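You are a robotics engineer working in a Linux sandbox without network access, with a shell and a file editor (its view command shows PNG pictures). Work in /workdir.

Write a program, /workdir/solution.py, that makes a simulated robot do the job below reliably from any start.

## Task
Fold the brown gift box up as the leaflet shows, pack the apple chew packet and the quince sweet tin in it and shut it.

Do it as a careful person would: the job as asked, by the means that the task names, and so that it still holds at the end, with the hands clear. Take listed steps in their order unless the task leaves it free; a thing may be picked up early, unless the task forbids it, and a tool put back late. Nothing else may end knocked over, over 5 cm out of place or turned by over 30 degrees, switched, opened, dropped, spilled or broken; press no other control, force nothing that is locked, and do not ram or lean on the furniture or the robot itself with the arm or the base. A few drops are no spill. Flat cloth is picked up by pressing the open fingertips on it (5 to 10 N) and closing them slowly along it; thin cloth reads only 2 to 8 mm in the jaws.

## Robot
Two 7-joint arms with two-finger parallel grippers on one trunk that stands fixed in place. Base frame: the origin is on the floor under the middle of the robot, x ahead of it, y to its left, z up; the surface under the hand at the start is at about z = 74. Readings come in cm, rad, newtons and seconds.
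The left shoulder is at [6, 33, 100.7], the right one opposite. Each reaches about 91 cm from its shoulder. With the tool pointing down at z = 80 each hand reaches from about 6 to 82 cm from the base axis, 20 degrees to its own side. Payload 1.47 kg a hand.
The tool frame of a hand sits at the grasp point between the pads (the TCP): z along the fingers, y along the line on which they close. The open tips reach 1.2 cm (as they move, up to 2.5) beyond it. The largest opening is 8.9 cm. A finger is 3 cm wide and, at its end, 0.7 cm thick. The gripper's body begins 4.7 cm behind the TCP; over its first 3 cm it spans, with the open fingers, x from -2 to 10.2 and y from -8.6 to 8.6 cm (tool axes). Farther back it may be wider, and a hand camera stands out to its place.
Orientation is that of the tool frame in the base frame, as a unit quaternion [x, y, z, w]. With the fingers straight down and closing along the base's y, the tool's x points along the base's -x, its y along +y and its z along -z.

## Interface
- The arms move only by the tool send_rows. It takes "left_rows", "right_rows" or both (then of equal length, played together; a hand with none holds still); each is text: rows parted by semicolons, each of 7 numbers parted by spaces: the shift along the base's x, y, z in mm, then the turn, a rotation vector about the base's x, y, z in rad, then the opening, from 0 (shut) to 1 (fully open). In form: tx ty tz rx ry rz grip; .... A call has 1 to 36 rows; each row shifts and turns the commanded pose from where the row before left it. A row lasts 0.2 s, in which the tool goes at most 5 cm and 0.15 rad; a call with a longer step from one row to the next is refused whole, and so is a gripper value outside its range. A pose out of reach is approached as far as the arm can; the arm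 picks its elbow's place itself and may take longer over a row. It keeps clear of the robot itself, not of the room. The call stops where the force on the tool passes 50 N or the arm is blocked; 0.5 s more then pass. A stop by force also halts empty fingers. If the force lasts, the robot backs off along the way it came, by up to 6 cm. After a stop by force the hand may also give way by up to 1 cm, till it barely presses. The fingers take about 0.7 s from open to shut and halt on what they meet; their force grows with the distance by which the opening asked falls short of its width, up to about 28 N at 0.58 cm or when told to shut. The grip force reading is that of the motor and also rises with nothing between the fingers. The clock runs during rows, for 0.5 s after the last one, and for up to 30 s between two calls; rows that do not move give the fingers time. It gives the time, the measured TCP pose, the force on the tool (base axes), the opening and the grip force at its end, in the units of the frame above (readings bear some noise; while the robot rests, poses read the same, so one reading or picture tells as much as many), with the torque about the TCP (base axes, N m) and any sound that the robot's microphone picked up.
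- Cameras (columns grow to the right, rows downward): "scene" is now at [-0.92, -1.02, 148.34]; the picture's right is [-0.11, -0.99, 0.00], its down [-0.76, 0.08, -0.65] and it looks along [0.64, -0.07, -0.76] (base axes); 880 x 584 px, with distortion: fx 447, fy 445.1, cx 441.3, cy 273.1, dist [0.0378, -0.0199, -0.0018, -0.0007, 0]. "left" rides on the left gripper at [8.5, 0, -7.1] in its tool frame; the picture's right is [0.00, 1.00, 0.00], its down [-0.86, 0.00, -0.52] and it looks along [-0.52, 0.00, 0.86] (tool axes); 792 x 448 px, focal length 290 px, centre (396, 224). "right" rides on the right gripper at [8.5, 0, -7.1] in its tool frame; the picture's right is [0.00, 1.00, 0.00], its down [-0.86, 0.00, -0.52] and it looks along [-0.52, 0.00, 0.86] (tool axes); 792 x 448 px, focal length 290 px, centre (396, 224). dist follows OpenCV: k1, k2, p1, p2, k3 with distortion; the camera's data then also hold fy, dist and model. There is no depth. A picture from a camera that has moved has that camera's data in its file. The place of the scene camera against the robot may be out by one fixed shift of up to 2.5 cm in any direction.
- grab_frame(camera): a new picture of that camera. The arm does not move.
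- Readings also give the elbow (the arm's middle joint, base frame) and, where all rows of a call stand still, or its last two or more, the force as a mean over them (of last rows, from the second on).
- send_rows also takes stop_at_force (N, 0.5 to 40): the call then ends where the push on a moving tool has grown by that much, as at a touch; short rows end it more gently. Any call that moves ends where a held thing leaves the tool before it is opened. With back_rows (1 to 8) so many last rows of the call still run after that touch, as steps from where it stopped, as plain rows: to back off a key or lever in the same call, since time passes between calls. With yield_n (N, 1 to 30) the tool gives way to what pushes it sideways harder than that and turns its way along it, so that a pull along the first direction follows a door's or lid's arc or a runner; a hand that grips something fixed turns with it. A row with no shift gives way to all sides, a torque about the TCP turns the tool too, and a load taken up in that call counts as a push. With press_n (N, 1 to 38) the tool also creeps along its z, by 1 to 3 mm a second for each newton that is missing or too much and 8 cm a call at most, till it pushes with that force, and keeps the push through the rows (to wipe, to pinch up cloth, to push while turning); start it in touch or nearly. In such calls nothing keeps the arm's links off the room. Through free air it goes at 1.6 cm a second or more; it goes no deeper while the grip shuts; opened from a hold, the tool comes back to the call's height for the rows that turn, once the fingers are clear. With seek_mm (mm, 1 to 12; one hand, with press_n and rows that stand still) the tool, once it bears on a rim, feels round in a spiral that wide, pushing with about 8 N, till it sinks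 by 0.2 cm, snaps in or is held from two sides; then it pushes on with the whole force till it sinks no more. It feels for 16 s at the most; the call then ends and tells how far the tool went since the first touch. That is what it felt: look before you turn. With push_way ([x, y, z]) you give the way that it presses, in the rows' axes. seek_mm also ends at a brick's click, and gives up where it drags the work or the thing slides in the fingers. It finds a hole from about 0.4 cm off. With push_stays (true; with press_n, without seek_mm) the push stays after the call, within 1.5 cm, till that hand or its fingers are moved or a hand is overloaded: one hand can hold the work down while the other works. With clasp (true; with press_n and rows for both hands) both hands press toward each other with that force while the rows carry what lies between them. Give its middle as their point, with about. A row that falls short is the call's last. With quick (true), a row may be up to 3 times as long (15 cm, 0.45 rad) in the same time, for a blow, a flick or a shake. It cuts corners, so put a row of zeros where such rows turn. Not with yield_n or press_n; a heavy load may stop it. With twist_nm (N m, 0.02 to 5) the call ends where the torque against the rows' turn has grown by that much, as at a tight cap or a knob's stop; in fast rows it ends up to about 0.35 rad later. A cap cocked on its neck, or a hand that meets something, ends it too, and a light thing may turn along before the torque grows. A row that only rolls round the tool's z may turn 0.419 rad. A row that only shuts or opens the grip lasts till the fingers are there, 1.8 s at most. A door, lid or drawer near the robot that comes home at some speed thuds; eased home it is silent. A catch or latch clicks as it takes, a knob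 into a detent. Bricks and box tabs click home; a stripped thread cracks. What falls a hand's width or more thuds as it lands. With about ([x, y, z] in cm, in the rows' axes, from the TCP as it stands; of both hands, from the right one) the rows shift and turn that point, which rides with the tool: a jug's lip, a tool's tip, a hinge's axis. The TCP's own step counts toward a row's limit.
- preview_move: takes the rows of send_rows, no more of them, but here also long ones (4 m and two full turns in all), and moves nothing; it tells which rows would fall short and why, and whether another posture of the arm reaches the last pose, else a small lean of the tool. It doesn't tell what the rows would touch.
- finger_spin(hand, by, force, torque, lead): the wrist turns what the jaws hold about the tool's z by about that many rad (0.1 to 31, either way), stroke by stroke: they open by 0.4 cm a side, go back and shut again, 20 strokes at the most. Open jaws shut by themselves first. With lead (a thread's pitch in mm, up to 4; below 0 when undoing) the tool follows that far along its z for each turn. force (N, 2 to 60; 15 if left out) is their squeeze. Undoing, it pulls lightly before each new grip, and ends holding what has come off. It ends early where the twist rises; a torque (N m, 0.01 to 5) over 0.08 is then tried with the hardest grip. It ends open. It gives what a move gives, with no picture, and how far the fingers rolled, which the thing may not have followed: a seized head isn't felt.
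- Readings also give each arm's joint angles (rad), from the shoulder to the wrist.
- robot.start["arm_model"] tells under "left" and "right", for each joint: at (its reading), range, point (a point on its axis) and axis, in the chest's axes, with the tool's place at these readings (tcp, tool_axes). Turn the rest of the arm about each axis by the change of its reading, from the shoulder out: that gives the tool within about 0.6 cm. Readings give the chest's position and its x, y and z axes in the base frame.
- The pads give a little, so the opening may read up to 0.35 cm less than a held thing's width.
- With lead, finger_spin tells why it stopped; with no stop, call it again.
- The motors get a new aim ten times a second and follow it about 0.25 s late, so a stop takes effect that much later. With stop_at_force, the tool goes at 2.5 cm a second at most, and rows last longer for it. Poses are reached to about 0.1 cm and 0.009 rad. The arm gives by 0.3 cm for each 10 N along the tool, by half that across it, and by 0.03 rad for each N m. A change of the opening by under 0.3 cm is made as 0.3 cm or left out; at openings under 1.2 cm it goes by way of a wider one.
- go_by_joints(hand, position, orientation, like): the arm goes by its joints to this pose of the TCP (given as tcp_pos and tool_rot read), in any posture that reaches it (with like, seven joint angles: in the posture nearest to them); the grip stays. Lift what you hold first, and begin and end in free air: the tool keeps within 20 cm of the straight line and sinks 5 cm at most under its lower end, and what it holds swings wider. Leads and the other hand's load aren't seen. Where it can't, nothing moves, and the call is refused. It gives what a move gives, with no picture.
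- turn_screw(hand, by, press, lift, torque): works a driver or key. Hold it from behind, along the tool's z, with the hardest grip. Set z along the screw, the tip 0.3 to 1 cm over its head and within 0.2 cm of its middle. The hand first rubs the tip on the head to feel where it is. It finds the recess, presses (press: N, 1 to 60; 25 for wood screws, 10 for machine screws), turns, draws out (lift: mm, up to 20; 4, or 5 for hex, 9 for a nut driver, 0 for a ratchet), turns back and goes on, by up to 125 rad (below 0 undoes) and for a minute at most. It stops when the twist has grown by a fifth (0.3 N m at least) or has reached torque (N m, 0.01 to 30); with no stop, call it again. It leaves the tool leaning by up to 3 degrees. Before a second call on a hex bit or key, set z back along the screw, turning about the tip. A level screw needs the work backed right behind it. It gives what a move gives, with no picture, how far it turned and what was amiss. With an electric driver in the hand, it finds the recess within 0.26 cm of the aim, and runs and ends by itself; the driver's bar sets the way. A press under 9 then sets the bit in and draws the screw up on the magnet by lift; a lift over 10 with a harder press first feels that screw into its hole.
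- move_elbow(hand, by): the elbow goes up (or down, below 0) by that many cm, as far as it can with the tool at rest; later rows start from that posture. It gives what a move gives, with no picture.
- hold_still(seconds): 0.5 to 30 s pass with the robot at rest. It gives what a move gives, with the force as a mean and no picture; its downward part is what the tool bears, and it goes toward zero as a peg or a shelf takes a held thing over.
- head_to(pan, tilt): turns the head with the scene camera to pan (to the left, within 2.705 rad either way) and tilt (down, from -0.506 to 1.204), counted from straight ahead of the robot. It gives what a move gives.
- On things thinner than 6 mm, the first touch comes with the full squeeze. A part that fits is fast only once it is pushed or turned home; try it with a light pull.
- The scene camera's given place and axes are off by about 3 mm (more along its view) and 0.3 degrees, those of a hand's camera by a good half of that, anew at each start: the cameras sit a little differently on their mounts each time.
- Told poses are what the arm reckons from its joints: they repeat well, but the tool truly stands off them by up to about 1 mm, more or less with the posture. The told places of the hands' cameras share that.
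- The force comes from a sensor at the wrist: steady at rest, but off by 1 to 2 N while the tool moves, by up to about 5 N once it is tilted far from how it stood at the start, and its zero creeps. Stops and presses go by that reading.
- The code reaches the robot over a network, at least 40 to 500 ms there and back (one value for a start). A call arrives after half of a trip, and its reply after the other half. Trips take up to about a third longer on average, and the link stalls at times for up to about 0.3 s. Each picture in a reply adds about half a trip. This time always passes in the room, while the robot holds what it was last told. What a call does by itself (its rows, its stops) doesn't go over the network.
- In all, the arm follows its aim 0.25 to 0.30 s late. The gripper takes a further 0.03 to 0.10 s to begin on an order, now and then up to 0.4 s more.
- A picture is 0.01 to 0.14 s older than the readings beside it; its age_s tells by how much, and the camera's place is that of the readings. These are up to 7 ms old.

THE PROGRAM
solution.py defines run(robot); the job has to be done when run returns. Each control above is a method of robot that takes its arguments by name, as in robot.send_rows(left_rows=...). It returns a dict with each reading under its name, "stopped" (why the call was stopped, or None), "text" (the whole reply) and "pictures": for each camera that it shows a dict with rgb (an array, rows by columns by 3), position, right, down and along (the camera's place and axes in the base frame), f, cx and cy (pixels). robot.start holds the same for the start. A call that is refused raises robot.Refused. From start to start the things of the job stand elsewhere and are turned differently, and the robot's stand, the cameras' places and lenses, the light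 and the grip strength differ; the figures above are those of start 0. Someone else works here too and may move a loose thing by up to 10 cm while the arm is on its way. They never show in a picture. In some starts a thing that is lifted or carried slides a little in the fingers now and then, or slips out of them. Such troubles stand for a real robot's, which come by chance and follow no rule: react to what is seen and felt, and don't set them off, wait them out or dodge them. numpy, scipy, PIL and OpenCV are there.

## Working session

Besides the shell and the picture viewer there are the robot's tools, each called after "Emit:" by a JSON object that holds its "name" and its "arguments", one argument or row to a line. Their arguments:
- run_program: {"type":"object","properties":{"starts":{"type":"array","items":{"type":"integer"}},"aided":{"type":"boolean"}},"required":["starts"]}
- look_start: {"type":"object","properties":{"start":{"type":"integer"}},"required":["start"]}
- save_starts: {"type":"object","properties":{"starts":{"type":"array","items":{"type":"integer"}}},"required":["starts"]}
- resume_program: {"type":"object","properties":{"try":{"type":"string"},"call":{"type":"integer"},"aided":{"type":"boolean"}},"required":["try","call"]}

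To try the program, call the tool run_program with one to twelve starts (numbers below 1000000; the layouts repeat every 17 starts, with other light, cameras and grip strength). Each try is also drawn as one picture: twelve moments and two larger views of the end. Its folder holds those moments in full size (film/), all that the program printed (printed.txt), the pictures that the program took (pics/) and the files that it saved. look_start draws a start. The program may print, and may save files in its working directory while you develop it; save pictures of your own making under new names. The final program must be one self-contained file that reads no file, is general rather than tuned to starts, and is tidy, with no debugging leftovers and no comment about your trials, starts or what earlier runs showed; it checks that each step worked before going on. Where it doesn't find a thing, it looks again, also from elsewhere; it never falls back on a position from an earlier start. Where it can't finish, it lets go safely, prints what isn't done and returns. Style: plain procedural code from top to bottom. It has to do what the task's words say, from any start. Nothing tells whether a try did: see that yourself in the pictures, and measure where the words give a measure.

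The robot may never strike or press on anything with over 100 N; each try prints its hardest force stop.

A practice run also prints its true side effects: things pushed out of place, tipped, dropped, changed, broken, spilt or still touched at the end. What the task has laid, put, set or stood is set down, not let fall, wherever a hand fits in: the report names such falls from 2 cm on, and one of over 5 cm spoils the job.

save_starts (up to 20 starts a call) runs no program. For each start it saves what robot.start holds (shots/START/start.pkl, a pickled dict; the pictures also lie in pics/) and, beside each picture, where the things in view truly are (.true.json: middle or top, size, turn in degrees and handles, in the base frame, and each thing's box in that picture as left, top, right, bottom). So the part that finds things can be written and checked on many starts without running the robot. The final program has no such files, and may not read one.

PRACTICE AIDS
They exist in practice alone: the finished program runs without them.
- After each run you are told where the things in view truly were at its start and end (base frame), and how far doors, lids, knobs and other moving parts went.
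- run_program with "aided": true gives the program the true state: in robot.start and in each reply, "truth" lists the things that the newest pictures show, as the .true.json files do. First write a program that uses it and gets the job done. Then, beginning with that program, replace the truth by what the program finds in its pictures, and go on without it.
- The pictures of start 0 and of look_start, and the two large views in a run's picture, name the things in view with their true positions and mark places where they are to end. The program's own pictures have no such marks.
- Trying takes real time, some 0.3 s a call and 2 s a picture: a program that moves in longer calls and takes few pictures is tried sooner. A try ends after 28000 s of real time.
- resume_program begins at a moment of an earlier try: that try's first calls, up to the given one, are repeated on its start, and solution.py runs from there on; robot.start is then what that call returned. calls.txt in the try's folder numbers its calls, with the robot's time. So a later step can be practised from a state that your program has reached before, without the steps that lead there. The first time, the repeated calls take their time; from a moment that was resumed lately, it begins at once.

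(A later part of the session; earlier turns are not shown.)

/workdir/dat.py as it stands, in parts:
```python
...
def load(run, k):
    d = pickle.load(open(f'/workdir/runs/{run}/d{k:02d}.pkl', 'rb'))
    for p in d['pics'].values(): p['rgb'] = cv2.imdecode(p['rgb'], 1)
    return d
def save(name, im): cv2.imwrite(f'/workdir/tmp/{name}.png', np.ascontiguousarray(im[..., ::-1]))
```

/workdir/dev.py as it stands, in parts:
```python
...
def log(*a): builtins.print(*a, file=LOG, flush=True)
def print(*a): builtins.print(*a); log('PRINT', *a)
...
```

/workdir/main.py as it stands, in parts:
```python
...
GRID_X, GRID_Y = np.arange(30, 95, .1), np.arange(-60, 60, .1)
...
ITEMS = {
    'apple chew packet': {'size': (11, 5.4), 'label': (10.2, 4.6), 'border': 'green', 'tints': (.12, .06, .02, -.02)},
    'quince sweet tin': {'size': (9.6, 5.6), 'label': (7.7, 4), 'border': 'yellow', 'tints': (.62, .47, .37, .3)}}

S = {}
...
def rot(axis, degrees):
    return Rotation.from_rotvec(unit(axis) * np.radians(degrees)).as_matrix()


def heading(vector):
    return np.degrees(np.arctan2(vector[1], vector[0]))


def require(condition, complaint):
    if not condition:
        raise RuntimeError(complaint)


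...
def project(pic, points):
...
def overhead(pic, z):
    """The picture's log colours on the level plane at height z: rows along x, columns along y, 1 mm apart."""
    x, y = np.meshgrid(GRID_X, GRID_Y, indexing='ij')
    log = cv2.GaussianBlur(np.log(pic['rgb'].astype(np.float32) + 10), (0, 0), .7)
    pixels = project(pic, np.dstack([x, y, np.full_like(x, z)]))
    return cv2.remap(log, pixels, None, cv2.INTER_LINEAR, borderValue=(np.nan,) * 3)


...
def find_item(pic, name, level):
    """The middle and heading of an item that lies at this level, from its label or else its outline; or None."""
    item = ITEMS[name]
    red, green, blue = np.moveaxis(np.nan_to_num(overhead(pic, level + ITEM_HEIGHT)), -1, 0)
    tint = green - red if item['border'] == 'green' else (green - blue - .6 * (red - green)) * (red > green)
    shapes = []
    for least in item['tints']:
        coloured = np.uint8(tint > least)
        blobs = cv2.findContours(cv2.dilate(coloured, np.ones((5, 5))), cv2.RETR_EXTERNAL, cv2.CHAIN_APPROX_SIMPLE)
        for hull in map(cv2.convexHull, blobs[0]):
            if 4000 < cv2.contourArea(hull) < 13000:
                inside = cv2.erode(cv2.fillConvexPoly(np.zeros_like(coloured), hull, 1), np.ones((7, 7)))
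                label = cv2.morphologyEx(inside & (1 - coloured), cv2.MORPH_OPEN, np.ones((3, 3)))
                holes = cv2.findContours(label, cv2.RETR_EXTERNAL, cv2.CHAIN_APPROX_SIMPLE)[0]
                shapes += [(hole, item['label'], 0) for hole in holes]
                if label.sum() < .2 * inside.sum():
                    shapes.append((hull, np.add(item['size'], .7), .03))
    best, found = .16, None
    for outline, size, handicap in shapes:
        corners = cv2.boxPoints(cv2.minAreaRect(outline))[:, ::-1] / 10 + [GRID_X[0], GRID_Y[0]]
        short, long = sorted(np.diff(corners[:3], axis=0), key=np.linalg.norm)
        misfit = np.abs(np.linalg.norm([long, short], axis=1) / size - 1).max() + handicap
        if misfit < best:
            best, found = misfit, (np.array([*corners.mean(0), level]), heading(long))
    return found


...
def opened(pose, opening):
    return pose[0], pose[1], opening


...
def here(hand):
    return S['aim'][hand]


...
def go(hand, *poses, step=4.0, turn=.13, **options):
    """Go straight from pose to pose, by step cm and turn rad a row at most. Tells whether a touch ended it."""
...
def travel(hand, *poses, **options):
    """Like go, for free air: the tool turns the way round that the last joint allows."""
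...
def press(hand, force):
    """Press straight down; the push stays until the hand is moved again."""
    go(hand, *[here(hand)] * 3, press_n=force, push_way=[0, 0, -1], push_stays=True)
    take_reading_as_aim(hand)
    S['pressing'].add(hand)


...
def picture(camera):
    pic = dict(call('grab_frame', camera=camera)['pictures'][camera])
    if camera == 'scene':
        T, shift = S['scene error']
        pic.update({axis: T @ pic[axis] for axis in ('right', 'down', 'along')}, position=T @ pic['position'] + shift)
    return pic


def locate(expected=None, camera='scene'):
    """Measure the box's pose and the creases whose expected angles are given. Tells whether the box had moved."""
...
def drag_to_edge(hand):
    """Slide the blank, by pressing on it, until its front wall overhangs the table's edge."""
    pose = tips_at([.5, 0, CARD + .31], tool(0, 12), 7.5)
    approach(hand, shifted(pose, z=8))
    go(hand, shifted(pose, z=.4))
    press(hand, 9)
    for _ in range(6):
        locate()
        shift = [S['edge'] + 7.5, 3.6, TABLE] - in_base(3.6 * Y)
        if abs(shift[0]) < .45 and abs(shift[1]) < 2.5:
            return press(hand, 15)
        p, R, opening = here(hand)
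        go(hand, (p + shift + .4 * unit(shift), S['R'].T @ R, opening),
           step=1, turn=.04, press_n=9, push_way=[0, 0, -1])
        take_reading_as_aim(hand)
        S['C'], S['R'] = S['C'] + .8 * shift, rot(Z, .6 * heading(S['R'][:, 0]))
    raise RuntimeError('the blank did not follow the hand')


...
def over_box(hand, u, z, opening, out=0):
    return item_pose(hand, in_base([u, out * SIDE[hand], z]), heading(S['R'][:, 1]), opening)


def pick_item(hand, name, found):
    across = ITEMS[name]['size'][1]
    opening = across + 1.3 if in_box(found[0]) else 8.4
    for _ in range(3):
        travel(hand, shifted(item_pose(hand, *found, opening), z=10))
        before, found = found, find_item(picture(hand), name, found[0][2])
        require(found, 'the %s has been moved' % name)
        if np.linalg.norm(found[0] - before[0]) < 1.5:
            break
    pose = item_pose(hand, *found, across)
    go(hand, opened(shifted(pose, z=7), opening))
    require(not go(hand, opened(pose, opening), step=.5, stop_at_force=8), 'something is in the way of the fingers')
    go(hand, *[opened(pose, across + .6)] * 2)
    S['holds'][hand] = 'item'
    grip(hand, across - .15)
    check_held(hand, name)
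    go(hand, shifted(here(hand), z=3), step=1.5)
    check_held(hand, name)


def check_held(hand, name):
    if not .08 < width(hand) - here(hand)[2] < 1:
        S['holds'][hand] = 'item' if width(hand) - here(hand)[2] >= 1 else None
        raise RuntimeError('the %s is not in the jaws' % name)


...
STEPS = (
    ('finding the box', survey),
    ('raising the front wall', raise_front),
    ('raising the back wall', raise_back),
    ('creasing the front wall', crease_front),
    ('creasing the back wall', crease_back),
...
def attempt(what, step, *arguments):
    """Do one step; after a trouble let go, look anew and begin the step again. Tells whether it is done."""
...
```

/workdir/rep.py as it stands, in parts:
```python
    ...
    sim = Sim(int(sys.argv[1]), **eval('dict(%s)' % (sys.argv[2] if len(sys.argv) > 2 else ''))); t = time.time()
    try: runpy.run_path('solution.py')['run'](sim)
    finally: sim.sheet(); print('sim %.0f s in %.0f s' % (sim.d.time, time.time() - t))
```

View /workdir/runs/032_start314/film.png

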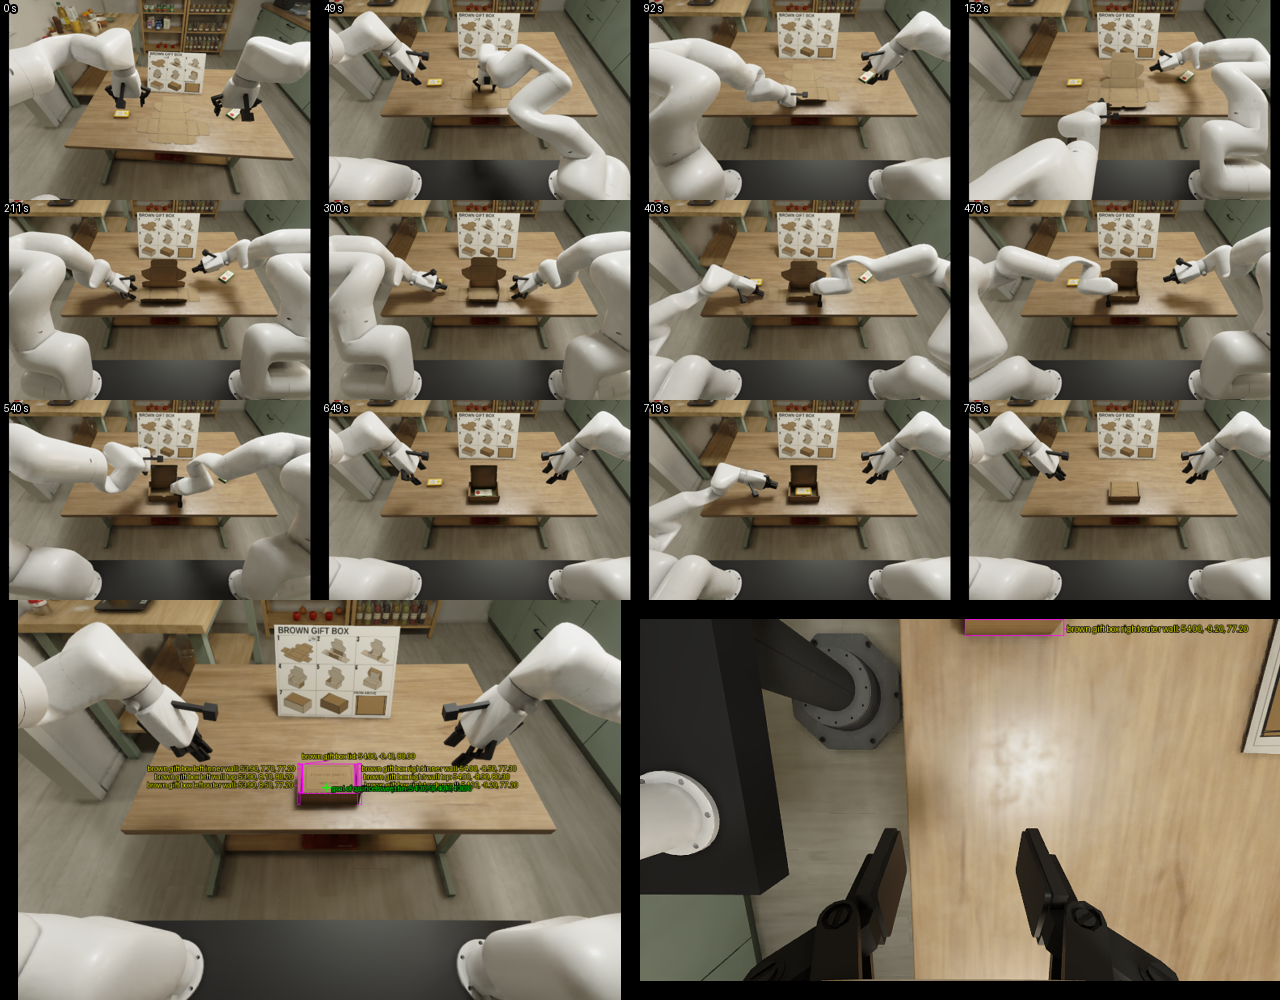

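```bash
cd /workdir && cat > slips.py <<'E'
import sys, json, glob, numpy as np, main as M
from PIL import Image
for run in sys.argv[1:]:
    d='runs/'+run
    L=[l.split() for l in open(d+'/calls.txt')]
    L=[l for l in L if l[0].isdigit()]
    t=[float(l[1]) for l in L]
    print(run)
    pics=sorted(glob.glob(d+'/pics/*_left.png')+glob.glob(d+'/pics/*_right.png'))
    for p in pics:
        if int(p.split('/')[-1][:3])<100: continue
        j=json.load(open(p[:-3]+'json')); pic={k:(np.array(v) if isinstance(v,list) else v) for k,v in j.items()}
        pic['rgb']=np.array(Image.open(p).convert('RGB'))
        print(' ',p.split('/')[-1],np.round(pic['position']),[(n[:5],np.round(f[0][:2],1),round(f[1])) for n in M.ITEMS for f in [M.find_item(pic,n,74)] if f])
    i0=[i for i,l in enumerate(L) if l[3]=='grab_frame' and t[i]>480]
    print(' '.join('%s%s'%({'send_rows':'','grab_frame':'G','go_by_joints':'J','hold_still':'W'}[L[i][3]], ('%.1f'%(t[i]-t[i-1]) if L[i][3]=='send_rows' else '[%s]'%L[i][0] if L[i][3]=='grab_frame' else '')) for i in range(len(L)-120,len(L)-22)))
E
python slips.py 032_start310 032_start314 032_start317 032_start318
```

```text
032_start310
  274_right.png [ 60. -33. 104.] [('apple', array([ 68.4, -38.7]), 130)]
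  276_right.png [ 62. -33.  93.] [('apple', array([ 68.5, -38.6]), 131)]
  290_right.png [51.  9. 95.] [('apple', array([54.8,  0.1]), 90)]
  296_left.png [ 60.  33. 104.] [('quinc', array([67.8, 26.5]), 8)]
  298_left.png [76. 26. 93.] [('quinc', array([67.7, 26.3]), 8)]
  311_left.png [ 60.  33. 104.] [('quinc', array([64.7, 24.6]), 0)]
  313_left.png [73. 23. 93.] [('quinc', array([64.7, 24.5]), 0)]
  327_left.png [51. -8. 95.] [('quinc', array([54.9,  1.1]), 90)]
3.6 1.2 1.0 1.4 4.3 J G[209] 4.6 4.4 W 4.1 G[214] 3.7 1.7 J 2.7 2.2 1.8 3.8 W 3.0 1.0 1.4 2.2 J 1.4 0.7 1.0 1.2 1.2 W 1.0 1.4 1.4 3.5 J G[239] G[240] 6.0 G[242] 5.1 G[244] 1.1 3.4 1.2 1.2 0.9 2.6 G[251] 6.6 3.6 1.3 1.0 1.1 1.2 G[258] 1.6 2.9 J G[262] 6.9 G[264] 1.9 G[266] 0.9 3.4 1.3 1.2 1.0 1.7 2.4 1.3 1.4 J G[277] 5.9 G[279] 1.9 G[281] 1.0 3.4 1.2 1.2 1.0 3.6 G[288] 5.9 2.8 2.7 1.0 1.3 1.2 G[295] 1.5 2.3 J G[299] 7.2
032_start314
  288_right.png [ 60. -33. 104.] [('apple', array([ 68.5, -42.6]), 133)]
  290_right.png [ 62. -38.  93.] [('apple', array([ 68.6, -42.5]), 133)]
  304_right.png [ 60. -33. 104.] [('quinc', array([58.9,  1.5]), 85)]
  309_left.png [ 60.  33. 104.] [('quinc', array([63.3, 31.6]), 92)]
  314_right.png [ 50.  -6. 108.] [('apple', array([ 53.5, -23.2]), 91), ('quinc', array([63.3, 31.4]), 93)]
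  316_right.png [ 52. -15.  93.] [('apple', array([ 53.5, -23.2]), 91)]
  331_right.png [51.  8. 95.] [('apple', array([54.4, -0.1]), 90)]
  337_left.png [ 60.  33. 104.] [('apple', array([46.6, 13.8]), 83), ('quinc', array([63.3, 31.5]), 92)]
  339_left.png [62. 23. 93.] [('quinc', array([63.6, 31.3]), 92)]
  352_left.png [ 60.  33. 104.] [('quinc', array([61., 28.]), 92)]
  354_left.png [60. 19. 93.] [('quinc', array([61.3, 27.7]), 92)]
  368_left.png [51. -9. 95.] [('apple', array([74.4, 27.2]), 37), ('quinc', array([55. ,  0.9]), 90)]
0.7 1.0 1.2 1.1 W 1.0 1.3 1.6 4.3 J G[252] G[253] 5.8 G[255] 5.0 G[257] 1.7 3.3 1.2 1.0 1.0 2.7 0.6 0.8 1.3 1.7 J G[269] 5.8 G[271] 1.6 3.6 J 4.3 G[276] 1.4 3.6 J 3.5 G[281] 3.7 G[283] 0.9 3.4 1.2 1.0 0.9 1.0 G[290] 5.9 3.6 1.3 1.6 1.2 1.1 G[297] 1.5 2.2 J G[301] 6.2 G[303] 3.7 G[305] 1.1 3.5 1.2 1.2 0.9 1.4 0.8 1.3 1.6 J G[316] 5.9 G[318] 3.6 G[320] 0.9 3.4 1.1 1.2 1.0 1.1 G[327] 6.0 2.8 2.5 1.0 1.2 1.0 G[334] 1.6 2.1 J G[338] 7.9
032_start317
  273_right.png [ 60. -33. 104.] [('apple', array([ 69.6, -40.5]), 124)]
  275_right.png [ 64. -34.  93.] [('apple', array([ 69.4, -40.3]), 124)]
  289_right.png [51.  8. 95.] [('apple', array([55.1, -0.5]), 90)]
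  295_left.png [ 60.  33. 104.] [('quinc', array([65.7, 28.7]), 171)]
  297_left.png [74. 26. 93.] [('quinc', array([65.7, 28.7]), 171)]
  307_left.png [ 60.  33. 104.] [('apple', array([66.7, 25.2]), 168)]
  312_right.png [ 60. -33. 104.] []
  317_left.png [ 50.   6. 108.] [('apple', array([55.1, -0.4]), 89), ('quinc', array([66.3, 19.4]), 174)]
  319_left.png [75. 17. 93.] [('quinc', array([66.2, 19.2]), 174)]
  334_left.png [51. -9. 95.] [('quinc', array([55.2,  0.7]), 90)]
4.1 4.5 W 3.8 G[213] 4.2 1.9 J 2.1 1.5 1.9 4.0 W 3.3 1.8 1.5 3.1 J 0.9 0.9 1.1 1.3 1.3 W 1.1 1.5 1.5 3.6 J G[238] G[239] 6.2 G[241] 5.1 G[243] 1.0 3.5 1.3 1.3 1.1 2.5 G[250] 5.6 3.7 1.7 1.1 1.3 1.1 G[257] 1.6 2.3 J G[261] 6.7 G[263] 2.9 G[265] 1.9 3.5 1.2 1.1 1.5 3.7 J G[273] 6.0 G[275] 1.7 3.6 J 3.7 G[280] 1.7 3.7 J 3.6 G[285] 2.6 G[287] 1.3 3.7 1.2 1.3 1.2 3.9 G[294] 5.9 2.9 2.1 1.0 2.1 1.1 G[301] 1.6 2.3 J G[305] 7.6
032_start318
  308_right.png [ 60. -33. 104.] [('apple', array([ 62.5, -31.5]), 148)]
  310_right.png [ 70. -35.  93.] [('apple', array([ 62.5, -31.6]), 147)]
  324_right.png [51.  9. 95.] [('apple', array([54.8,  0. ]), 90)]
  330_left.png [ 60.  33. 104.] [('quinc', array([68.5, 36.8]), 13)]
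  332_left.png [77. 37. 93.] [('quinc', array([68.5, 36.8]), 13)]
  343_left.png [ 60.  33. 104.] [('quinc', array([62.3, 37.7]), 13)]
  345_left.png [71. 38. 93.] [('quinc', array([62.3, 37.7]), 13)]
  359_left.png [51. -8. 95.] [('quinc', array([55.2,  1.2]), 90)]
3.8 G[232] 3.6 1.4 1.2 1.7 4.0 J G[239] 4.0 4.6 W 3.6 G[244] 5.2 2.0 J 3.0 2.3 2.0 4.1 W 3.3 1.9 1.6 3.2 J 1.5 1.0 1.8 2.0 1.3 W 1.2 1.6 1.5 3.8 J G[269] G[270] 6.4 G[272] 2.7 G[274] 1.1 3.6 1.4 1.2 1.1 4.4 G[281] 6.2 3.8 1.8 1.2 1.4 1.3 G[288] 1.7 2.4 J G[292] 7.1 G[294] 2.2 G[296] 1.1 3.6 1.6 1.1 1.2 1.6 4.5 J G[305] 6.5 G[307] 2.3 G[309] 1.3 3.6 1.6 1.3 1.2 4.4 G[316] 6.3 2.9 2.8 1.1 1.4 1.3 G[323] 1.8 3.1 J G[327] 7.6
```

```bash
cd /workdir && cat > fp.py <<'E'
import sys, json, glob, numpy as np, cv2, main as M
from PIL import Image
def load(p):
    j=json.load(open(p[:-3]+'json')); pic={k:(np.array(v) if isinstance(v,list) else v) for k,v in j.items()}
    pic['rgb']=np.array(Image.open(p).convert('RGB')); return pic
if __name__=='__main__':
    out=[]
    for p,n in (('032_start314/pics/304_right',1),('032_start317/pics/307_left',0),('032_start314/pics/337_left',0),('032_start314/pics/368_left',0)):
        pic=load('runs/'+p+'.png'); name=list(M.ITEMS)[n]; c,h=M.find_item(pic,name,74)
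        a,b=np.array(M.ITEMS[name]['size'])/2; R=M.rot(M.Z,h)
        q=M.project(pic,c+np.array([[a,b,1.8],[a,-b,1.8],[-a,-b,1.8],[-a,b,1.8]])@R.T)
        im=pic['rgb'].copy(); cv2.polylines(im,[q.astype(np.int32)],True,(255,0,255),1); out.append(im)
    Image.fromarray(np.vstack([np.hstack(out[:2]),np.hstack(out[2:])])).save('v.png')
E
python fp.py
```

```text
(no output)
```

View /workdir/v.png

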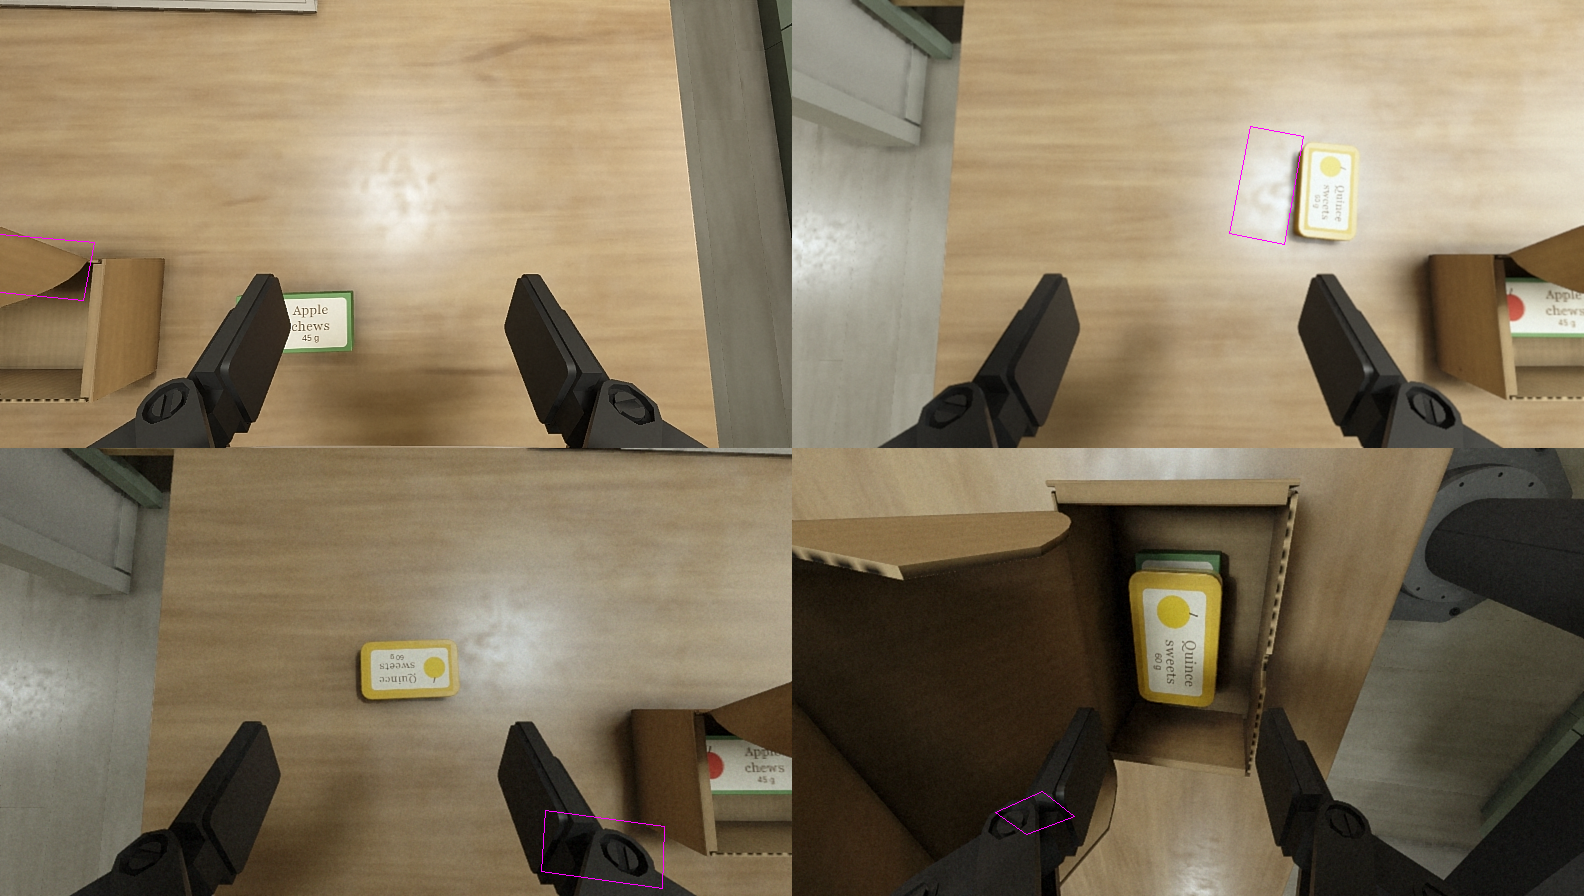

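```bash
cd /workdir && cat > fp2.py <<'E'
import sys, glob, pickle, numpy as np, cv2, main as M
from multiprocessing import Pool
from fp import load
TINTS={'green':(.2,.12,.06,.02,-.02),'yellow':(.8,.62,.47,.37,.3,.22,.16)}
def cands(p):
    pic=load(p); out=[]
    for level in ([74] if pic['position'][2]>96 or abs(pic['position'][1])>11 else [74.3,76.1]):
      plane=np.nan_to_num(M.overhead(pic, level+1.8))
      red,green,blue=np.moveaxis(plane,-1,0)
      for name,item in M.ITEMS.items():
        tint = green - red if item['border'] == 'green' else (green - blue - .6 * (red - green)) * (red > green)
        for least in TINTS[item['border']]:
            coloured = np.uint8(tint > least)
            blobs = cv2.findContours(cv2.dilate(coloured, np.ones((5, 5))), cv2.RETR_EXTERNAL, cv2.CHAIN_APPROX_SIMPLE)
            for hull in map(cv2.convexHull, blobs[0]):
                if 4000 < cv2.contourArea(hull) < 13000:
                    inside = cv2.erode(cv2.fillConvexPoly(np.zeros_like(coloured), hull, 1), np.ones((7, 7)))
                    label = cv2.morphologyEx(inside & (1 - coloured), cv2.MORPH_OPEN, np.ones((3, 3)))
                    holes = cv2.findContours(label, cv2.RETR_EXTERNAL, cv2.CHAIN_APPROX_SIMPLE)[0]
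                    shapes = [(hole, item['label'], 'L') for hole in holes]
                    if label.sum() < .2 * inside.sum(): shapes.append((hull, np.add(item['size'], .7), 'O'))
                    for outline,size,kind in shapes:
                        corners = cv2.boxPoints(cv2.minAreaRect(outline))[:, ::-1] / 10 + [M.GRID_X[0], M.GRID_Y[0]]
                        short, long = sorted(np.diff(corners[:3], axis=0), key=np.linalg.norm)
                        dims=np.linalg.norm([long, short], axis=1)
                        misfit = np.abs(dims / size - 1).max()
                        if misfit<.16:
                            out.append(dict(p=p,level=level,name=name[:5],t=least,kind=kind,mis=misfit,c=corners.mean(0),h=M.heading(long)%180,fill=cv2.contourArea(outline)/dims.prod()/100,hfill=cv2.contourArea(cv2.convexHull(outline))/dims.prod()/100))
    return p,pic['position'],out
if __name__=='__main__':
    P=sorted(glob.glob('runs/03[012]*/pics/*_left.png')+glob.glob('runs/03[012]*/pics/*_right.png')+glob.glob('runs/029*/pics/*_left.png')+glob.glob('runs/029*/pics/*_right.png'))
    print(len(P))
    with Pool(8) as pool: R=pool.map(cands,P)
    pickle.dump(R,open('cands.pkl','wb'))
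E
nproc; time python fp2.py; python - <<'E'
import pickle,numpy as np,collections
R=pickle.load(open('/workdir/cands.pkl','rb'))
C=[c for p,pos,o in R for c in o]
for key in sorted({(c['name'],c['kind'],c['t']) for c in C}):
    s=[c for c in C if (c['name'],c['kind'],c['t'])==key]
    print(key,len(s),'fill',np.quantile([c['fill'] for c in s],[0,.05,.5,1]).round(2),'hfill',np.quantile([c['hfill'] for c in s],[0,.05,.5,1]).round(2),'mis',np.quantile([c['mis'] for c in s],[.5,.9]).round(2))
E
```

```text
2
362
('apple', 'L', -0.02) 117 fill [0.39 0.52 0.93 0.99] hfill [0.57 0.67 0.97 1.  ] mis [0.1  0.14]
('apple', 'L', 0.02) 216 fill [0.4  0.57 0.96 1.  ] hfill [0.56 0.62 0.98 1.  ] mis [0.04 0.12]
('apple', 'L', 0.06) 211 fill [0.54 0.55 0.96 1.  ] hfill [0.56 0.57 0.98 1.  ] mis [0.02 0.11]
('apple', 'L', 0.12) 174 fill [0.53 0.55 0.96 1.  ] hfill [0.56 0.57 0.98 1.  ] mis [0.03 0.12]
('apple', 'L', 0.2) 65 fill [0.53 0.54 0.96 0.99] hfill [0.56 0.57 0.98 0.99] mis [0.07 0.11]
('apple', 'O', -0.02) 25 fill [0.79 0.93 0.97 0.99] hfill [0.79 0.93 0.97 0.99] mis [0.08 0.14]
('apple', 'O', 0.02) 9 fill [0.56 0.66 0.96 0.99] hfill [0.56 0.66 0.96 0.99] mis [0.1  0.13]
('apple', 'O', 0.06) 2 fill [0.81 0.82 0.83 0.84] hfill [0.81 0.82 0.83 0.84] mis [0.13 0.15]
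('quinc', 'L', 0.16) 40 fill [0.3  0.39 0.78 0.96] hfill [0.62 0.66 0.97 0.99] mis [0.06 0.14]
('quinc', 'L', 0.22) 145 fill [0.21 0.43 0.8  0.97] hfill [0.55 0.66 0.98 0.99] mis [0.05 0.1 ]
('quinc', 'L', 0.3) 231 fill [0.2  0.78 0.95 1.  ] hfill [0.6  0.93 0.98 1.  ] mis [0.03 0.07]
('quinc', 'L', 0.37) 229 fill [0.2  0.82 0.95 0.99] hfill [0.61 0.95 0.98 1.  ] mis [0.02 0.08]
('quinc', 'L', 0.47) 214 fill [0.55 0.83 0.95 1.  ] hfill [0.59 0.89 0.98 1.  ] mis [0.03 0.11]
('quinc', 'L', 0.62) 152 fill [0.53 0.72 0.95 0.99] hfill [0.57 0.79 0.97 0.99] mis [0.07 0.13]
('quinc', 'L', 0.8) 61 fill [0.58 0.6  0.92 0.96] hfill [0.6  0.63 0.95 0.98] mis [0.11 0.14]
('quinc', 'O', 0.16) 30 fill [0.64 0.64 0.74 0.94] hfill [0.64 0.64 0.74 0.94] mis [0.12 0.16]
('quinc', 'O', 0.22) 15 fill [0.65 0.65 0.75 0.93] hfill [0.65 0.65 0.75 0.93] mis [0.11 0.14]
('quinc', 'O', 0.3) 1 fill [0.76 0.76 0.76 0.76] hfill [0.76 0.76 0.76 0.76] mis [0.14 0.14]
real	0m21.609s
user	0m35.801s
sys	0m6.270s
```

```bash
cd /workdir && python - <<'E'
import pickle,numpy as np,collections
R=pickle.load(open('/workdir/cands.pkl','rb'))
OLD={'apple':(.12,.06,.02,-.02),'quinc':(.62,.47,.37,.3)}
NEW={'apple':(.12,.06,.02,-.02),'quinc':(.62,.47,.37,.3,.22,.16)}
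def best(o,name,level,new):
    s=[c for c in o if c['name']==name and c['level']==level]
    if new: s=[c for c in s if c['t'] in NEW[name] and c['hfill']>.9 and (c['kind']=='L' or c['t']>=NEW[name][1])]
    else: s=[c for c in s if c['t'] in OLD[name] and c['mis']+.03*(c['kind']=='O')<.16]
    return min(s,key=lambda c:c['mis']) if s else None
n=collections.Counter()
f=lambda c: c and '%s t%.2f m%.2f h%.2f %s %d'%(c['kind'],c['t'],c['mis'],c['hfill'],c['c'].round(1),c['h'])
for p,pos,o in R:
    for level in {c['level'] for c in o}:
        for name in OLD:
            a,b=best(o,name,level,0),best(o,name,level,1)
            same=(a is None and b is None) or (a and b and np.linalg.norm(a['c']-b['c'])<.25 and abs((a['h']-b['h']+90)%180-90)<3)
            n[bool(a),bool(b),bool(same)]+=1
            if not same and (level==74): print(p[5:-4].replace('/pics',''),pos.round(),name,'|',f(a),'|',f(b))
            elif not same: n['box',level,name,bool(a),bool(b)]+=1
print(n)
E
```

```text
029_start101/013_right [ 50.   0. 104.] apple | L t0.02 m0.12 h0.59 [ 64.7 -34.7] 22 | None
029_start101/282_right [ 60. -33. 104.] quinc | L t0.30 m0.16 h0.68 [58.1  1.2] 105 | None
030_start103/000_left [ 37.  66. 113.] quinc | None | L t0.16 m0.00 h0.98 [63.9 34.8] 176
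030_start103/016_right [ 58. -12. 104.] apple | L t-0.02 m0.10 h0.78 [34.5 -4.8] 1 | None
030_start106/005_left [ 55.  17. 110.] apple | L t0.02 m0.02 h0.79 [ 68.4 -38.9] 130 | None
030_start106/013_right [ 49.   4. 104.] quinc | L t0.30 m0.14 h0.60 [ 35.5 -49. ] 175 | None
031_start204/000_left [ 36.  14. 107.] apple | L t0.06 m0.05 h0.85 [ 66.5 -41. ] 119 | None
031_start204/013_right [ 50.   7. 104.] apple | L t0.02 m0.05 h0.83 [ 66.7 -41.6] 119 | L t-0.02 m0.09 h0.96 [ 66.9 -42. ] 119
031_start206/000_left [ 24.  63. 109.] quinc | L t0.30 m0.10 h0.84 [40.5 54.6] 93 | None
031_start206/000_right [ 39. -64. 108.] apple | L t0.06 m0.07 h0.62 [ 71.9 -29.8] 115 | L t0.02 m0.07 h0.95 [ 73.6 -29.1] 95
031_start209/000_right [ 35. -15. 110.] apple | L t0.02 m0.11 h0.63 [ 68.1 -43.3] 90 | None
031_start211/000_left [ 35.  16. 113.] apple | L t0.02 m0.01 h0.89 [ 63.9 -36.1] 93 | None
031_start211/000_left [ 35.  16. 113.] quinc | L t0.47 m0.15 h0.82 [70.1 35.7] 75 | None
031_start211/000_right [ 33. -20. 110.] apple | L t0.12 m0.02 h0.63 [ 62.9 -35.6] 94 | None
031_start212/000_left [ 37.  66. 108.] quinc | L t0.47 m0.08 h0.59 [61.2 33.1] 54 | L t0.16 m0.02 h0.97 [63.  31.4] 92
031_start212/000_right [ 34. -25. 115.] apple | L t0.02 m0.03 h0.84 [ 68.6 -42.3] 133 | None
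031_start212/012_right [ 50.   5. 104.] apple | L t-0.02 m0.14 h0.57 [ 69.  -40.3] 157 | None
031_start213/012_right [ 48.   6. 104.] apple | L t0.06 m0.13 h0.58 [ 62.  -38.6] 34 | None
031_start215/000_right [ 25. -62. 110.] apple | L t-0.02 m0.11 h0.77 [ 91.2 -11.9] 16 | None
031_start216/005_left [ 55.  17. 110.] apple | L t0.02 m0.08 h0.58 [ 62.7 -30.2] 172 | None
032_start302/000_left [ 35.  15. 110.] quinc | L t0.62 m0.10 h0.82 [64.6 34.4] 17 | None
032_start303/000_left [ 30.  26. 115.] apple | L t0.02 m0.11 h0.57 [ 61.9 -24.6] 69 | None
032_start303/012_right [ 49.  10. 104.] apple | L t0.06 m0.03 h0.73 [ 63.9 -25.3] 93 | L t0.02 m0.05 h0.98 [ 63.9 -25.7] 94
032_start304/013_right [ 48.  10. 104.] apple | L t0.06 m0.05 h0.61 [ 62.  -32.7] 135 | L t0.02 m0.06 h0.99 [ 62.4 -33. ] 135
032_start305/000_left [ 41.  21. 107.] quinc | L t0.62 m0.08 h0.81 [67.7 37.9] 5 | None
032_start305/000_right [ 39. -20. 104.] apple | L t0.12 m0.03 h0.71 [ 65.2 -36.2] 1 | None
032_start305/013_right [ 50.   0. 104.] apple | L t0.12 m0.12 h0.57 [ 64.6 -34.6] 23 | None
032_start309/012_right [ 50.  10. 104.] apple | L t-0.02 m0.14 h0.58 [ 72.7 -36.7] 63 | None
032_start310/000_right [ 25. -62. 111.] apple | L t-0.02 m0.10 h0.85 [ 90.1 -19.8] 19 | None
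032_start310/012_right [ 48.   4. 104.] apple | L t0.02 m0.13 h0.59 [ 68.7 -36. ] 157 | None
032_start311/013_right [ 49.  10. 104.] apple | L t0.02 m0.12 h0.57 [ 67.9 -42.7] 87 | None
032_start314/005_left [ 55.  17. 110.] apple | L t0.06 m0.02 h0.79 [ 68.5 -42.2] 132 | L t0.02 m0.13 h0.95 [ 68.3 -41.8] 134
032_start314/012_right [ 50.   5. 104.] apple | L t0.02 m0.05 h0.88 [ 68.6 -42.6] 132 | None
032_start314/304_right [ 60. -33. 104.] quinc | L t0.30 m0.07 h0.65 [58.9  1.5] 84 | None
032_start314/337_left [ 60.  33. 104.] apple | L t0.02 m0.13 h0.69 [46.6 13.8] 82 | None
032_start315/013_right [ 48.   6. 104.] apple | L t0.02 m0.10 h0.64 [ 62.  -39.6] 36 | None
032_start317/000_right [ 40. -20. 107.] apple | L t0.06 m0.02 h0.64 [ 69.5 -40.4] 124 | None
032_start317/005_left [ 55.  17. 110.] apple | L t0.06 m0.02 h0.83 [ 69.3 -40.2] 123 | None
032_start317/013_right [ 50.   4. 104.] apple | L t0.06 m0.07 h0.57 [ 70.2 -38.6] 151 | L t0.02 m0.09 h0.96 [ 69.6 -40.6] 123
032_start317/017_right [ 60. -10. 104.] apple | L t-0.02 m0.11 h0.68 [56.6 54.7] 120 | None
032_start317/307_left [ 60.  33. 104.] apple | O t-0.02 m0.05 h0.79 [66.7 25.2] 167 | None
032_start317/307_left [ 60.  33. 104.] quinc | None | L t0.16 m0.01 h0.98 [66.1 19.2] 173
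032_start324/000_left [ 37.  66. 113.] quinc | L t0.30 m0.13 h0.90 [63.6 35.2] 0 | L t0.16 m0.01 h0.97 [63.9 34.5] 176
032_start324/012_right [ 48.   3. 104.] apple | L t0.06 m0.03 h0.70 [ 69. -38.] 141 | L t0.02 m0.09 h0.97 [ 69.3 -38.2] 140
Counter({(True, True, True): 435, (False, False, True): 314, (True, False, False): 35, (True, True, False): 10, (False, True, False): 2, ('box', 74.3, 'quinc', True, True): 1, ('box', 74.3, 'apple', True, False): 1, ('box', 76.1, 'quinc', True, False): 1})
```

```bash
cd /workdir && for r in runs/030_start* runs/031_start*; do echo -n "${r#runs/} "; grep -E "^LOC" $r/log.txt | grep -E "drag_to_edge" | head -2 | sed -E 's/LOC d[0-9]+ [a-z_<]+ //; s/far q[0-9]+ \{\}//' | tr '\n' ';' ; echo; done | cut -c1-200; python - <<'E'
import pickle,numpy as np
R=pickle.load(open('/workdir/cands.pkl','rb'))
for p,pos,o in R:
    for level,name in ((74.3,'apple'),(76.1,'quinc')):
        s=[c for c in o if c['name']==name and c['level']==level]
        if s and not [c for c in s if c['hfill']>.9 and c['kind']=='L']: print(p,[(c['kind'],c['t'],round(c['hfill'],2),c['c'].round()) for c in s])
E
```

```text
030_start103 was 52.98,-4.37,-2.6 fit 52.92,-4.37,-2.8 q74  | 53.0,-4.2,-3;was 52.95,-4.37,-2.7 fit 53.01,-4.37,-2.7 q53  | 53.1,-4.2,-3;
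030_start106 was 53.03,-3.44,3.7 fit 53.03,-3.38,3.7 q104  | 53.0,-3.3,4;was 53.03,-3.41,3.7 fit 53.09,-3.41,3.7 q81  | 53.1,-3.3,4;
030_start108 was 53.66,8.30,11.8 fit 53.60,8.36,11.6 q111  | 53.7,8.3,12;was 53.63,8.33,11.7 fit 53.69,8.45,11.7 q97  | 53.8,8.3,12;
030_start112 was 54.24,-1.89,4.2 fit 54.24,-1.83,4.2 q104  | 54.3,-1.8,5;was 54.24,-1.86,4.2 fit 54.36,-1.80,4.4 q87  | 54.4,-1.8,5;
031_start204 was 57.70,-0.57,-7.2 fit 57.70,-0.57,-7.2 q76  | ;was 57.70,-0.57,-7.2 fit 57.82,-0.51,-7.0 q61  | ;
031_start206 was 58.28,7.70,19.0 fit 58.34,7.70,19.0 q133  | ;was 58.31,7.70,19.0 fit 58.37,7.76,19.0 q124  | ;
031_start209 was 54.12,2.98,7.6 fit 54.12,2.98,7.8 q126  | ;was 54.12,2.98,7.7 fit 54.26,3.04,7.7 q101  | ;
031_start211 was 50.97,-10.24,5.0 fit 50.97,-10.30,5.0 q136  | ;was 50.97,-10.27,5.0 fit 51.11,-10.27,4.8 q93  | ;
031_start212 was 55.78,-1.75,0.3 fit 55.78,-1.75,0.5 q122  | ;was 55.78,-1.75,0.4 fit 55.90,-1.75,0.4 q94  | ;
031_start213 was 52.74,-1.00,-12.0 fit 52.74,-1.00,-12.0 q111  | ;was 52.74,-1.00,-12.0 fit 52.68,-1.06,-12.0 q80  | ;
031_start215 was 54.70,-3.09,-10.2 fit 54.62,-3.09,-10.6 q89  | ;was 54.66,-3.09,-10.4 fit 54.66,-3.09,-10.4 q65  | ;
031_start216 was 57.97,9.17,0.5 fit 57.91,9.23,0.5 q157  | ;was 57.94,9.20,0.5 fit 58.00,9.20,0.3 q125  | ;
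runs/031_start204/pics/310_right.png [('L', 0.16, np.float64(0.75), array([ 71., -54.]))]
runs/032_start314/pics/368_left.png [('L', -0.02, np.float64(0.76), array([74., 27.]))]
runs/032_start315/pics/305_right.png [('L', 0.3, np.float64(0.76), array([ 93., -36.]))]
runs/032_start318/pics/324_right.png [('O', 0.16, np.float64(0.75), array([35.,  0.]))]
```

```bash
cd /workdir && python - <<'E'
s=open('main.py').read()
def rep(old,new):
    global s
    assert s.count(old)==1,old
    s=s.replace(old,new)
rep("""    'quince sweet tin': {'size': (9.6, 5.6), 'label': (7.7, 4), 'border': 'yellow', 'tints': (.62, .47, .37, .3)}}""",
"""    'quince sweet tin': {'size': (9.6, 5.6), 'label': (7.7, 4), 'border': 'yellow',
                         'tints': (.62, .47, .37, .3, .22, .16)}}""")
rep("""                shapes += [(hole, item['label'], 0) for hole in holes]
                if label.sum() < .2 * inside.sum():
                    shapes.append((hull, np.add(item['size'], .7), .03))
    best, found = .16, None
    for outline, size, handicap in shapes:
        corners = cv2.boxPoints(cv2.minAreaRect(outline))[:, ::-1] / 10 + [GRID_X[0], GRID_Y[0]]
        short, long = sorted(np.diff(corners[:3], axis=0), key=np.linalg.norm)
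        misfit = np.abs(np.linalg.norm([long, short], axis=1) / size - 1).max() + handicap
        if misfit < best:
""","""                shapes += [(cv2.convexHull(hole), item['label']) for hole in holes]
                if least in item['tints'][:2] and label.sum() < .2 * inside.sum():
                    shapes.append((hull, np.add(item['size'], .7)))
    best, found = .16, None
    for outline, size in shapes:
        corners = cv2.boxPoints(cv2.minAreaRect(outline))[:, ::-1] / 10 + [GRID_X[0], GRID_Y[0]]
        short, long = sorted(np.diff(corners[:3], axis=0), key=np.linalg.norm)
        sides = np.linalg.norm([long, short], axis=1)
        misfit = np.abs(sides / size - 1).max()
        if misfit < best and cv2.contourArea(outline) / 100 > .9 * sides.prod():
""")
rep("""    press(hand, 9)
    for _ in range(6):
        locate()
        shift""","""    press(hand, 9)
    require(not locate(), 'the box has been moved')
    for _ in range(6):
        shift""")
rep("""        S['C'], S['R'] = S['C'] + .8 * shift, rot(Z, .6 * heading(S['R'][:, 0]))
""","""        S['C'], S['R'] = S['C'] + .8 * shift, rot(Z, .6 * heading(S['R'][:, 0]))
        locate()
""")
rep("""    go(hand, *[opened(pose, across + .6)] * 2)
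""","""    now = find_item(picture(hand), name, found[0][2]) or found
    require(np.linalg.norm(now[0] - found[0]) < 1.3, 'the %s has been moved' % name)
    go(hand, *[opened(pose, across + .6)] * 2)
""")
open('main.py','w').write(s)
E
grep STEP runs/031_start206/log.txt | tail -4
cat > ex_drop.py <<'E'

# ---- experiment
CALL = %CALL%; DROPS = %DROPS%; FIRST = %FIRST%
STATE = pickle.loads(%STATE%)
def item_line():
    return ' '.join('%s u%.1f v%.1f z%.1f yaw%d tilt%d' % (a['name'][:5], *(np.array(a['centre']) - S['C']), a['yaw'], a['tilt']) for a in D['seen'].values() if a['name'] in ITEMS)
_set = set_in_box
def set_in_box(hand, name, floor):
    if not DROPS.get(name[:5]): return _set(hand, name, floor)
    out = DROPS[name[:5]].pop(0); squeeze = here(hand)[2]
    travel(hand, over_box(hand, -1, 3, squeeze, 22))
    z = np.interp(out, [0, 14, 21], [10.8, 12.8, 5])
    way = [over_box(hand, -1, 5, squeeze, 21), over_box(hand, -1, 12.8, squeeze, 14), over_box(hand, -1, z, squeeze, out), opened(over_box(hand, -1, 10.8, squeeze, 0), squeeze + 1.2)]
    go(hand, *way, step=2.5)
    go(hand, opened(over_box(hand, .4, 7.5, squeeze), squeeze))
    try: check_held(hand, name)
    finally:
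        picture(hand); picture('scene'); log('DROP', out, item_line())
def run(robot):
    S.clear(); S.update(STATE); S.update(robot=robot, readings=dict(robot.start))
    for step in STEPS[FIRST:%LAST%]:
        if not attempt(*step): print('FAILED'); break
        picture('scene'); log('AFTER', item_line())
E
cat > mk.py <<'E'
import sys
run,call,first,last,drops=sys.argv[1:6]
t=open('ex_drop.py').read().replace('%CALL%',call).replace('%FIRST%',first).replace('%LAST%',last).replace('%DROPS%',drops).replace('%STATE%',repr(open('runs/%s/s%s.pkl'%(run,call),'rb').read()))
open('solution.py','w').write(open('main.py').read()+open('dev.py').read()+t)
E
```

```text
STEP folding the tuck flap call 234 526s
STEP packing the apple chew packet call 252 567s
STEP packing the quince sweet tin call 274 609s
STEP shutting the lid call 296 651s
```

```bash
cd /workdir && python mk.py 031_start206 252 12 14 "{'apple':[15,12,10,8,6],'quinc':[15,12,10,8,6]}" && python -c "import ast;ast.parse(open('solution.py').read())" && sed -n 250,254p runs/031_start206/calls.txt
```

```text
250 565.6 s send_rows
251 566.6 s go_by_joints
252 566.6 s grab_frame
253 569.9 s grab_frame
254 575.8 s send_rows
```

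Emit:
{"name": "resume_program", "arguments": {
  "try": "031_start206",
  "call": 252,
  "aided": true
}}

```text
start 206: the program ran to its end; ended at 925 s after 183 calls; force stops 0; side effects: gift packet was dropped, not set down; apple chew packet was let fall 11 cm into its place; picture: runs/033_start206/film.png
truly, at the start (base frame, cm): brown gift box middle [58.3, 7.7, 74.1], turned -71.0 degrees; apple chew packet middle [73.6, -29.5, 74.9], turned 94.0 degrees; brown gift box inside top [58.7, 7.8, 74.3], turned -71.0 degrees; quince sweet tin middle [74.1, 39.3, 74.9], turned -118.0 degrees
truly, at the end (base frame, cm): brown gift box middle [54.7, 0.3, 74.1], turned -90.0 degrees; apple chew packet middle [53.3, -11.8, 78.5], turned 90.0 degrees; brown gift box inside top [55.1, 0.3, 74.3], turned -90.0 degrees; quince sweet tin middle [74.1, 39.3, 74.9], turned -118.0 degrees; brown gift box left lid wing middle [60.0, 7.7, 86.0], turned to 98.7 degrees (shut 90.0, open 0.0); brown gift box left wall top middle [54.7, 8.8, 80.3], turned to 89.6 degrees (shut 90.0, open 0.0); brown gift box right lid wing middle [59.9, -7.1, 86.0], turned to 97.7 degrees (shut 90.0, open 0.0); brown gift box right wall top middle [54.6, -8.2, 80.3], turned to 88.2 degrees (shut 90.0, open 0.0); brown gift box left outer wall middle [54.7, 9.2, 77.2], turned to 89.5 degrees (shut 90.0, open 0.0); brown gift box right front ear middle [51.6, -8.2, 77.1], turned to 89.5 degrees (shut 90.0, open 0.0); brown gift box left inner wall middle [54.7, 8.5, 77.3], turned to 89.8 degrees (shut 90.0, open 0.0); brown gift box right outer wall middle [54.6, -8.5, 77.2], turned to 89.5 degrees (shut 90.0, open 0.0); brown gift box right inner wall middle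 [54.6, -7.8, 77.3], turned to 91.1 degrees (shut 90.0, open 0.0); brown gift box right back ear middle [57.7, -8.2, 77.1], turned to 89.5 degrees (shut 90.0, open 0.0); brown gift box tuck flap middle [62.1, 0.3, 92.0], turned to 63.3 degrees (shut 90.0, open 0.0); brown gift box lid middle [62.0, 0.3, 85.1], turned to -21.7 degrees (shut 90.0, open 0.0)
truly, parts that move: brown gift box left outer wall turns from 90 (shut) to 0 (open) degrees: -0 at the start, -0 to 90.5 on the way, 89.5 at the end; brown gift box left front ear turns from 90 (shut) to 0 (open) degrees: -0 at the start, -0 to 141.5 on the way, 89.5 at the end; brown gift box left wall top turns from 90 (shut) to 0 (open) degrees: 0 at the start, -0.2 to 99.2 on the way, 89.6 at the end; brown gift box front wall turns from 90 (shut) to 0 (open) degrees: 0 at the start, 0 to 127.3 on the way, 89.6 at the end; brown gift box left inner wall turns from 90 (shut) to 0 (open) degrees: 0 at the start, 0 to 107.1 on the way, 89.8 at the end; brown gift box left back ear turns from 90 (shut) to 0 (open) degrees: 0 at the start, -15.9 to 139.1 on the way, 89.5 at the end; brown gift box back wall turns from 90 (shut) to 0 (open) degrees: -0 at the start, -0.4 to 143.4 on the way, 90 at the end; brown gift box right front ear turns from 90 (shut) to 0 (open) degrees: -0 at the start, -0 to 140.2 on the way, 89.5 at the end
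While packing the apple chew packet: the apple chew packet is not in the jaws.
While packing the apple chew packet: the apple chew packet is not in the jaws.
While packing the apple chew packet: the apple chew packet is not to be found.
While packing the apple chew packet: the apple chew packet is not to be found.
While packing the apple chew packet: the apple chew packet is not to be found.
FAILED
```

```bash
cd /workdir && grep -E "^(DROP|ITEM|PRINT|AFTER|STOP|HEARD|REACH)" runs/033_start206/log.txt | cut -c1-170 | head -24; python - <<'E'
import pickle,cv2,numpy as np
from PIL import Image
import glob
ims=[]
for k in (4,13,14,16):
    d=pickle.load(open('runs/033_start206/d%02d.pkl'%k,'rb')); (cam,p),=d['pics'].items(); im=cv2.imdecode(p['rgb'],1); print(k,cam,d['where'])
    ims.append(cv2.resize(im,(660,373)))
Image.fromarray(np.vstack([np.hstack(ims[:2]),np.hstack(ims[2:])])).save('v.png')
E
```

```text
ITEM d2 apple (array([ 73.84, -29.5 ,  74.  ]), 94) ([73.6, -29.5, 74.9], 94.0)
ITEM d3 apple (array([ 73.68, -29.27,  74.  ]), 94) ([73.6, -29.5, 74.9], 94.0)
ITEM d4 apple (array([ 73.7 , -29.35,  74.  ]), 94) ([73.6, -29.5, 74.9], 94.0)
HEARD 13 thud
DROP 15 apple u-1.1 v-15.3 z0.9 yaw94 tilt0 quinc u19.9 v39.5 z0.9 yaw-118 tilt0
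PRINT While packing the apple chew packet: the apple chew packet is not in the jaws.
ITEM d8 apple None ([53.1, -15.5, 74.9], 94.0)
ITEM d9 apple None ([53.1, -15.5, 74.9], 94.0)
ITEM d10 apple (array([ 53.29, -15.64,  74.  ]), 94) ([53.1, -15.5, 74.9], 94.0)
ITEM d11 apple (array([ 53.16, -15.31,  74.  ]), 94) ([53.1, -15.5, 74.9], 94.0)
ITEM d12 apple (array([ 53.27, -15.9 ,  74.  ]), 94) ([53.1, -15.5, 74.9], 94.0)
DROP 12 apple u-1.0 v-11.8 z4.5 yaw90 tilt44 quinc u19.8 v39.3 z0.9 yaw-118 tilt0
PRINT While packing the apple chew packet: the apple chew packet is not in the jaws.
ITEM d16 apple None ([53.3, -11.8, 78.5], 90.0)
ITEM d17 apple None ([53.3, -11.8, 78.5], 90.0)
ITEM d18 apple None ([53.3, -11.8, 78.5], 90.0)
ITEM d19 apple None ([53.3, -11.8, 78.5], 90.0)
ITEM d20 apple None ([53.3, -11.8, 78.5], 90.0)
ITEM d21 apple None ([53.3, -11.8, 78.5], 90.0)
ITEM d22 apple None ([53.3, -11.8, 78.5], 90.0)
ITEM d23 apple None ([53.3, -11.8, 78.5], 90.0)
ITEM d24 apple None ([53.3, -11.8, 78.5], 90.0)
ITEM d25 apple None ([53.3, -11.8, 78.5], 90.0)
PRINT While packing the apple chew packet: the apple chew packet is not to be found.
4 right picture<pick_item<pack
13 right picture<set_in_box<pack
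14 scene picture<set_in_box<pack
16 right picture<search_item<pack
```

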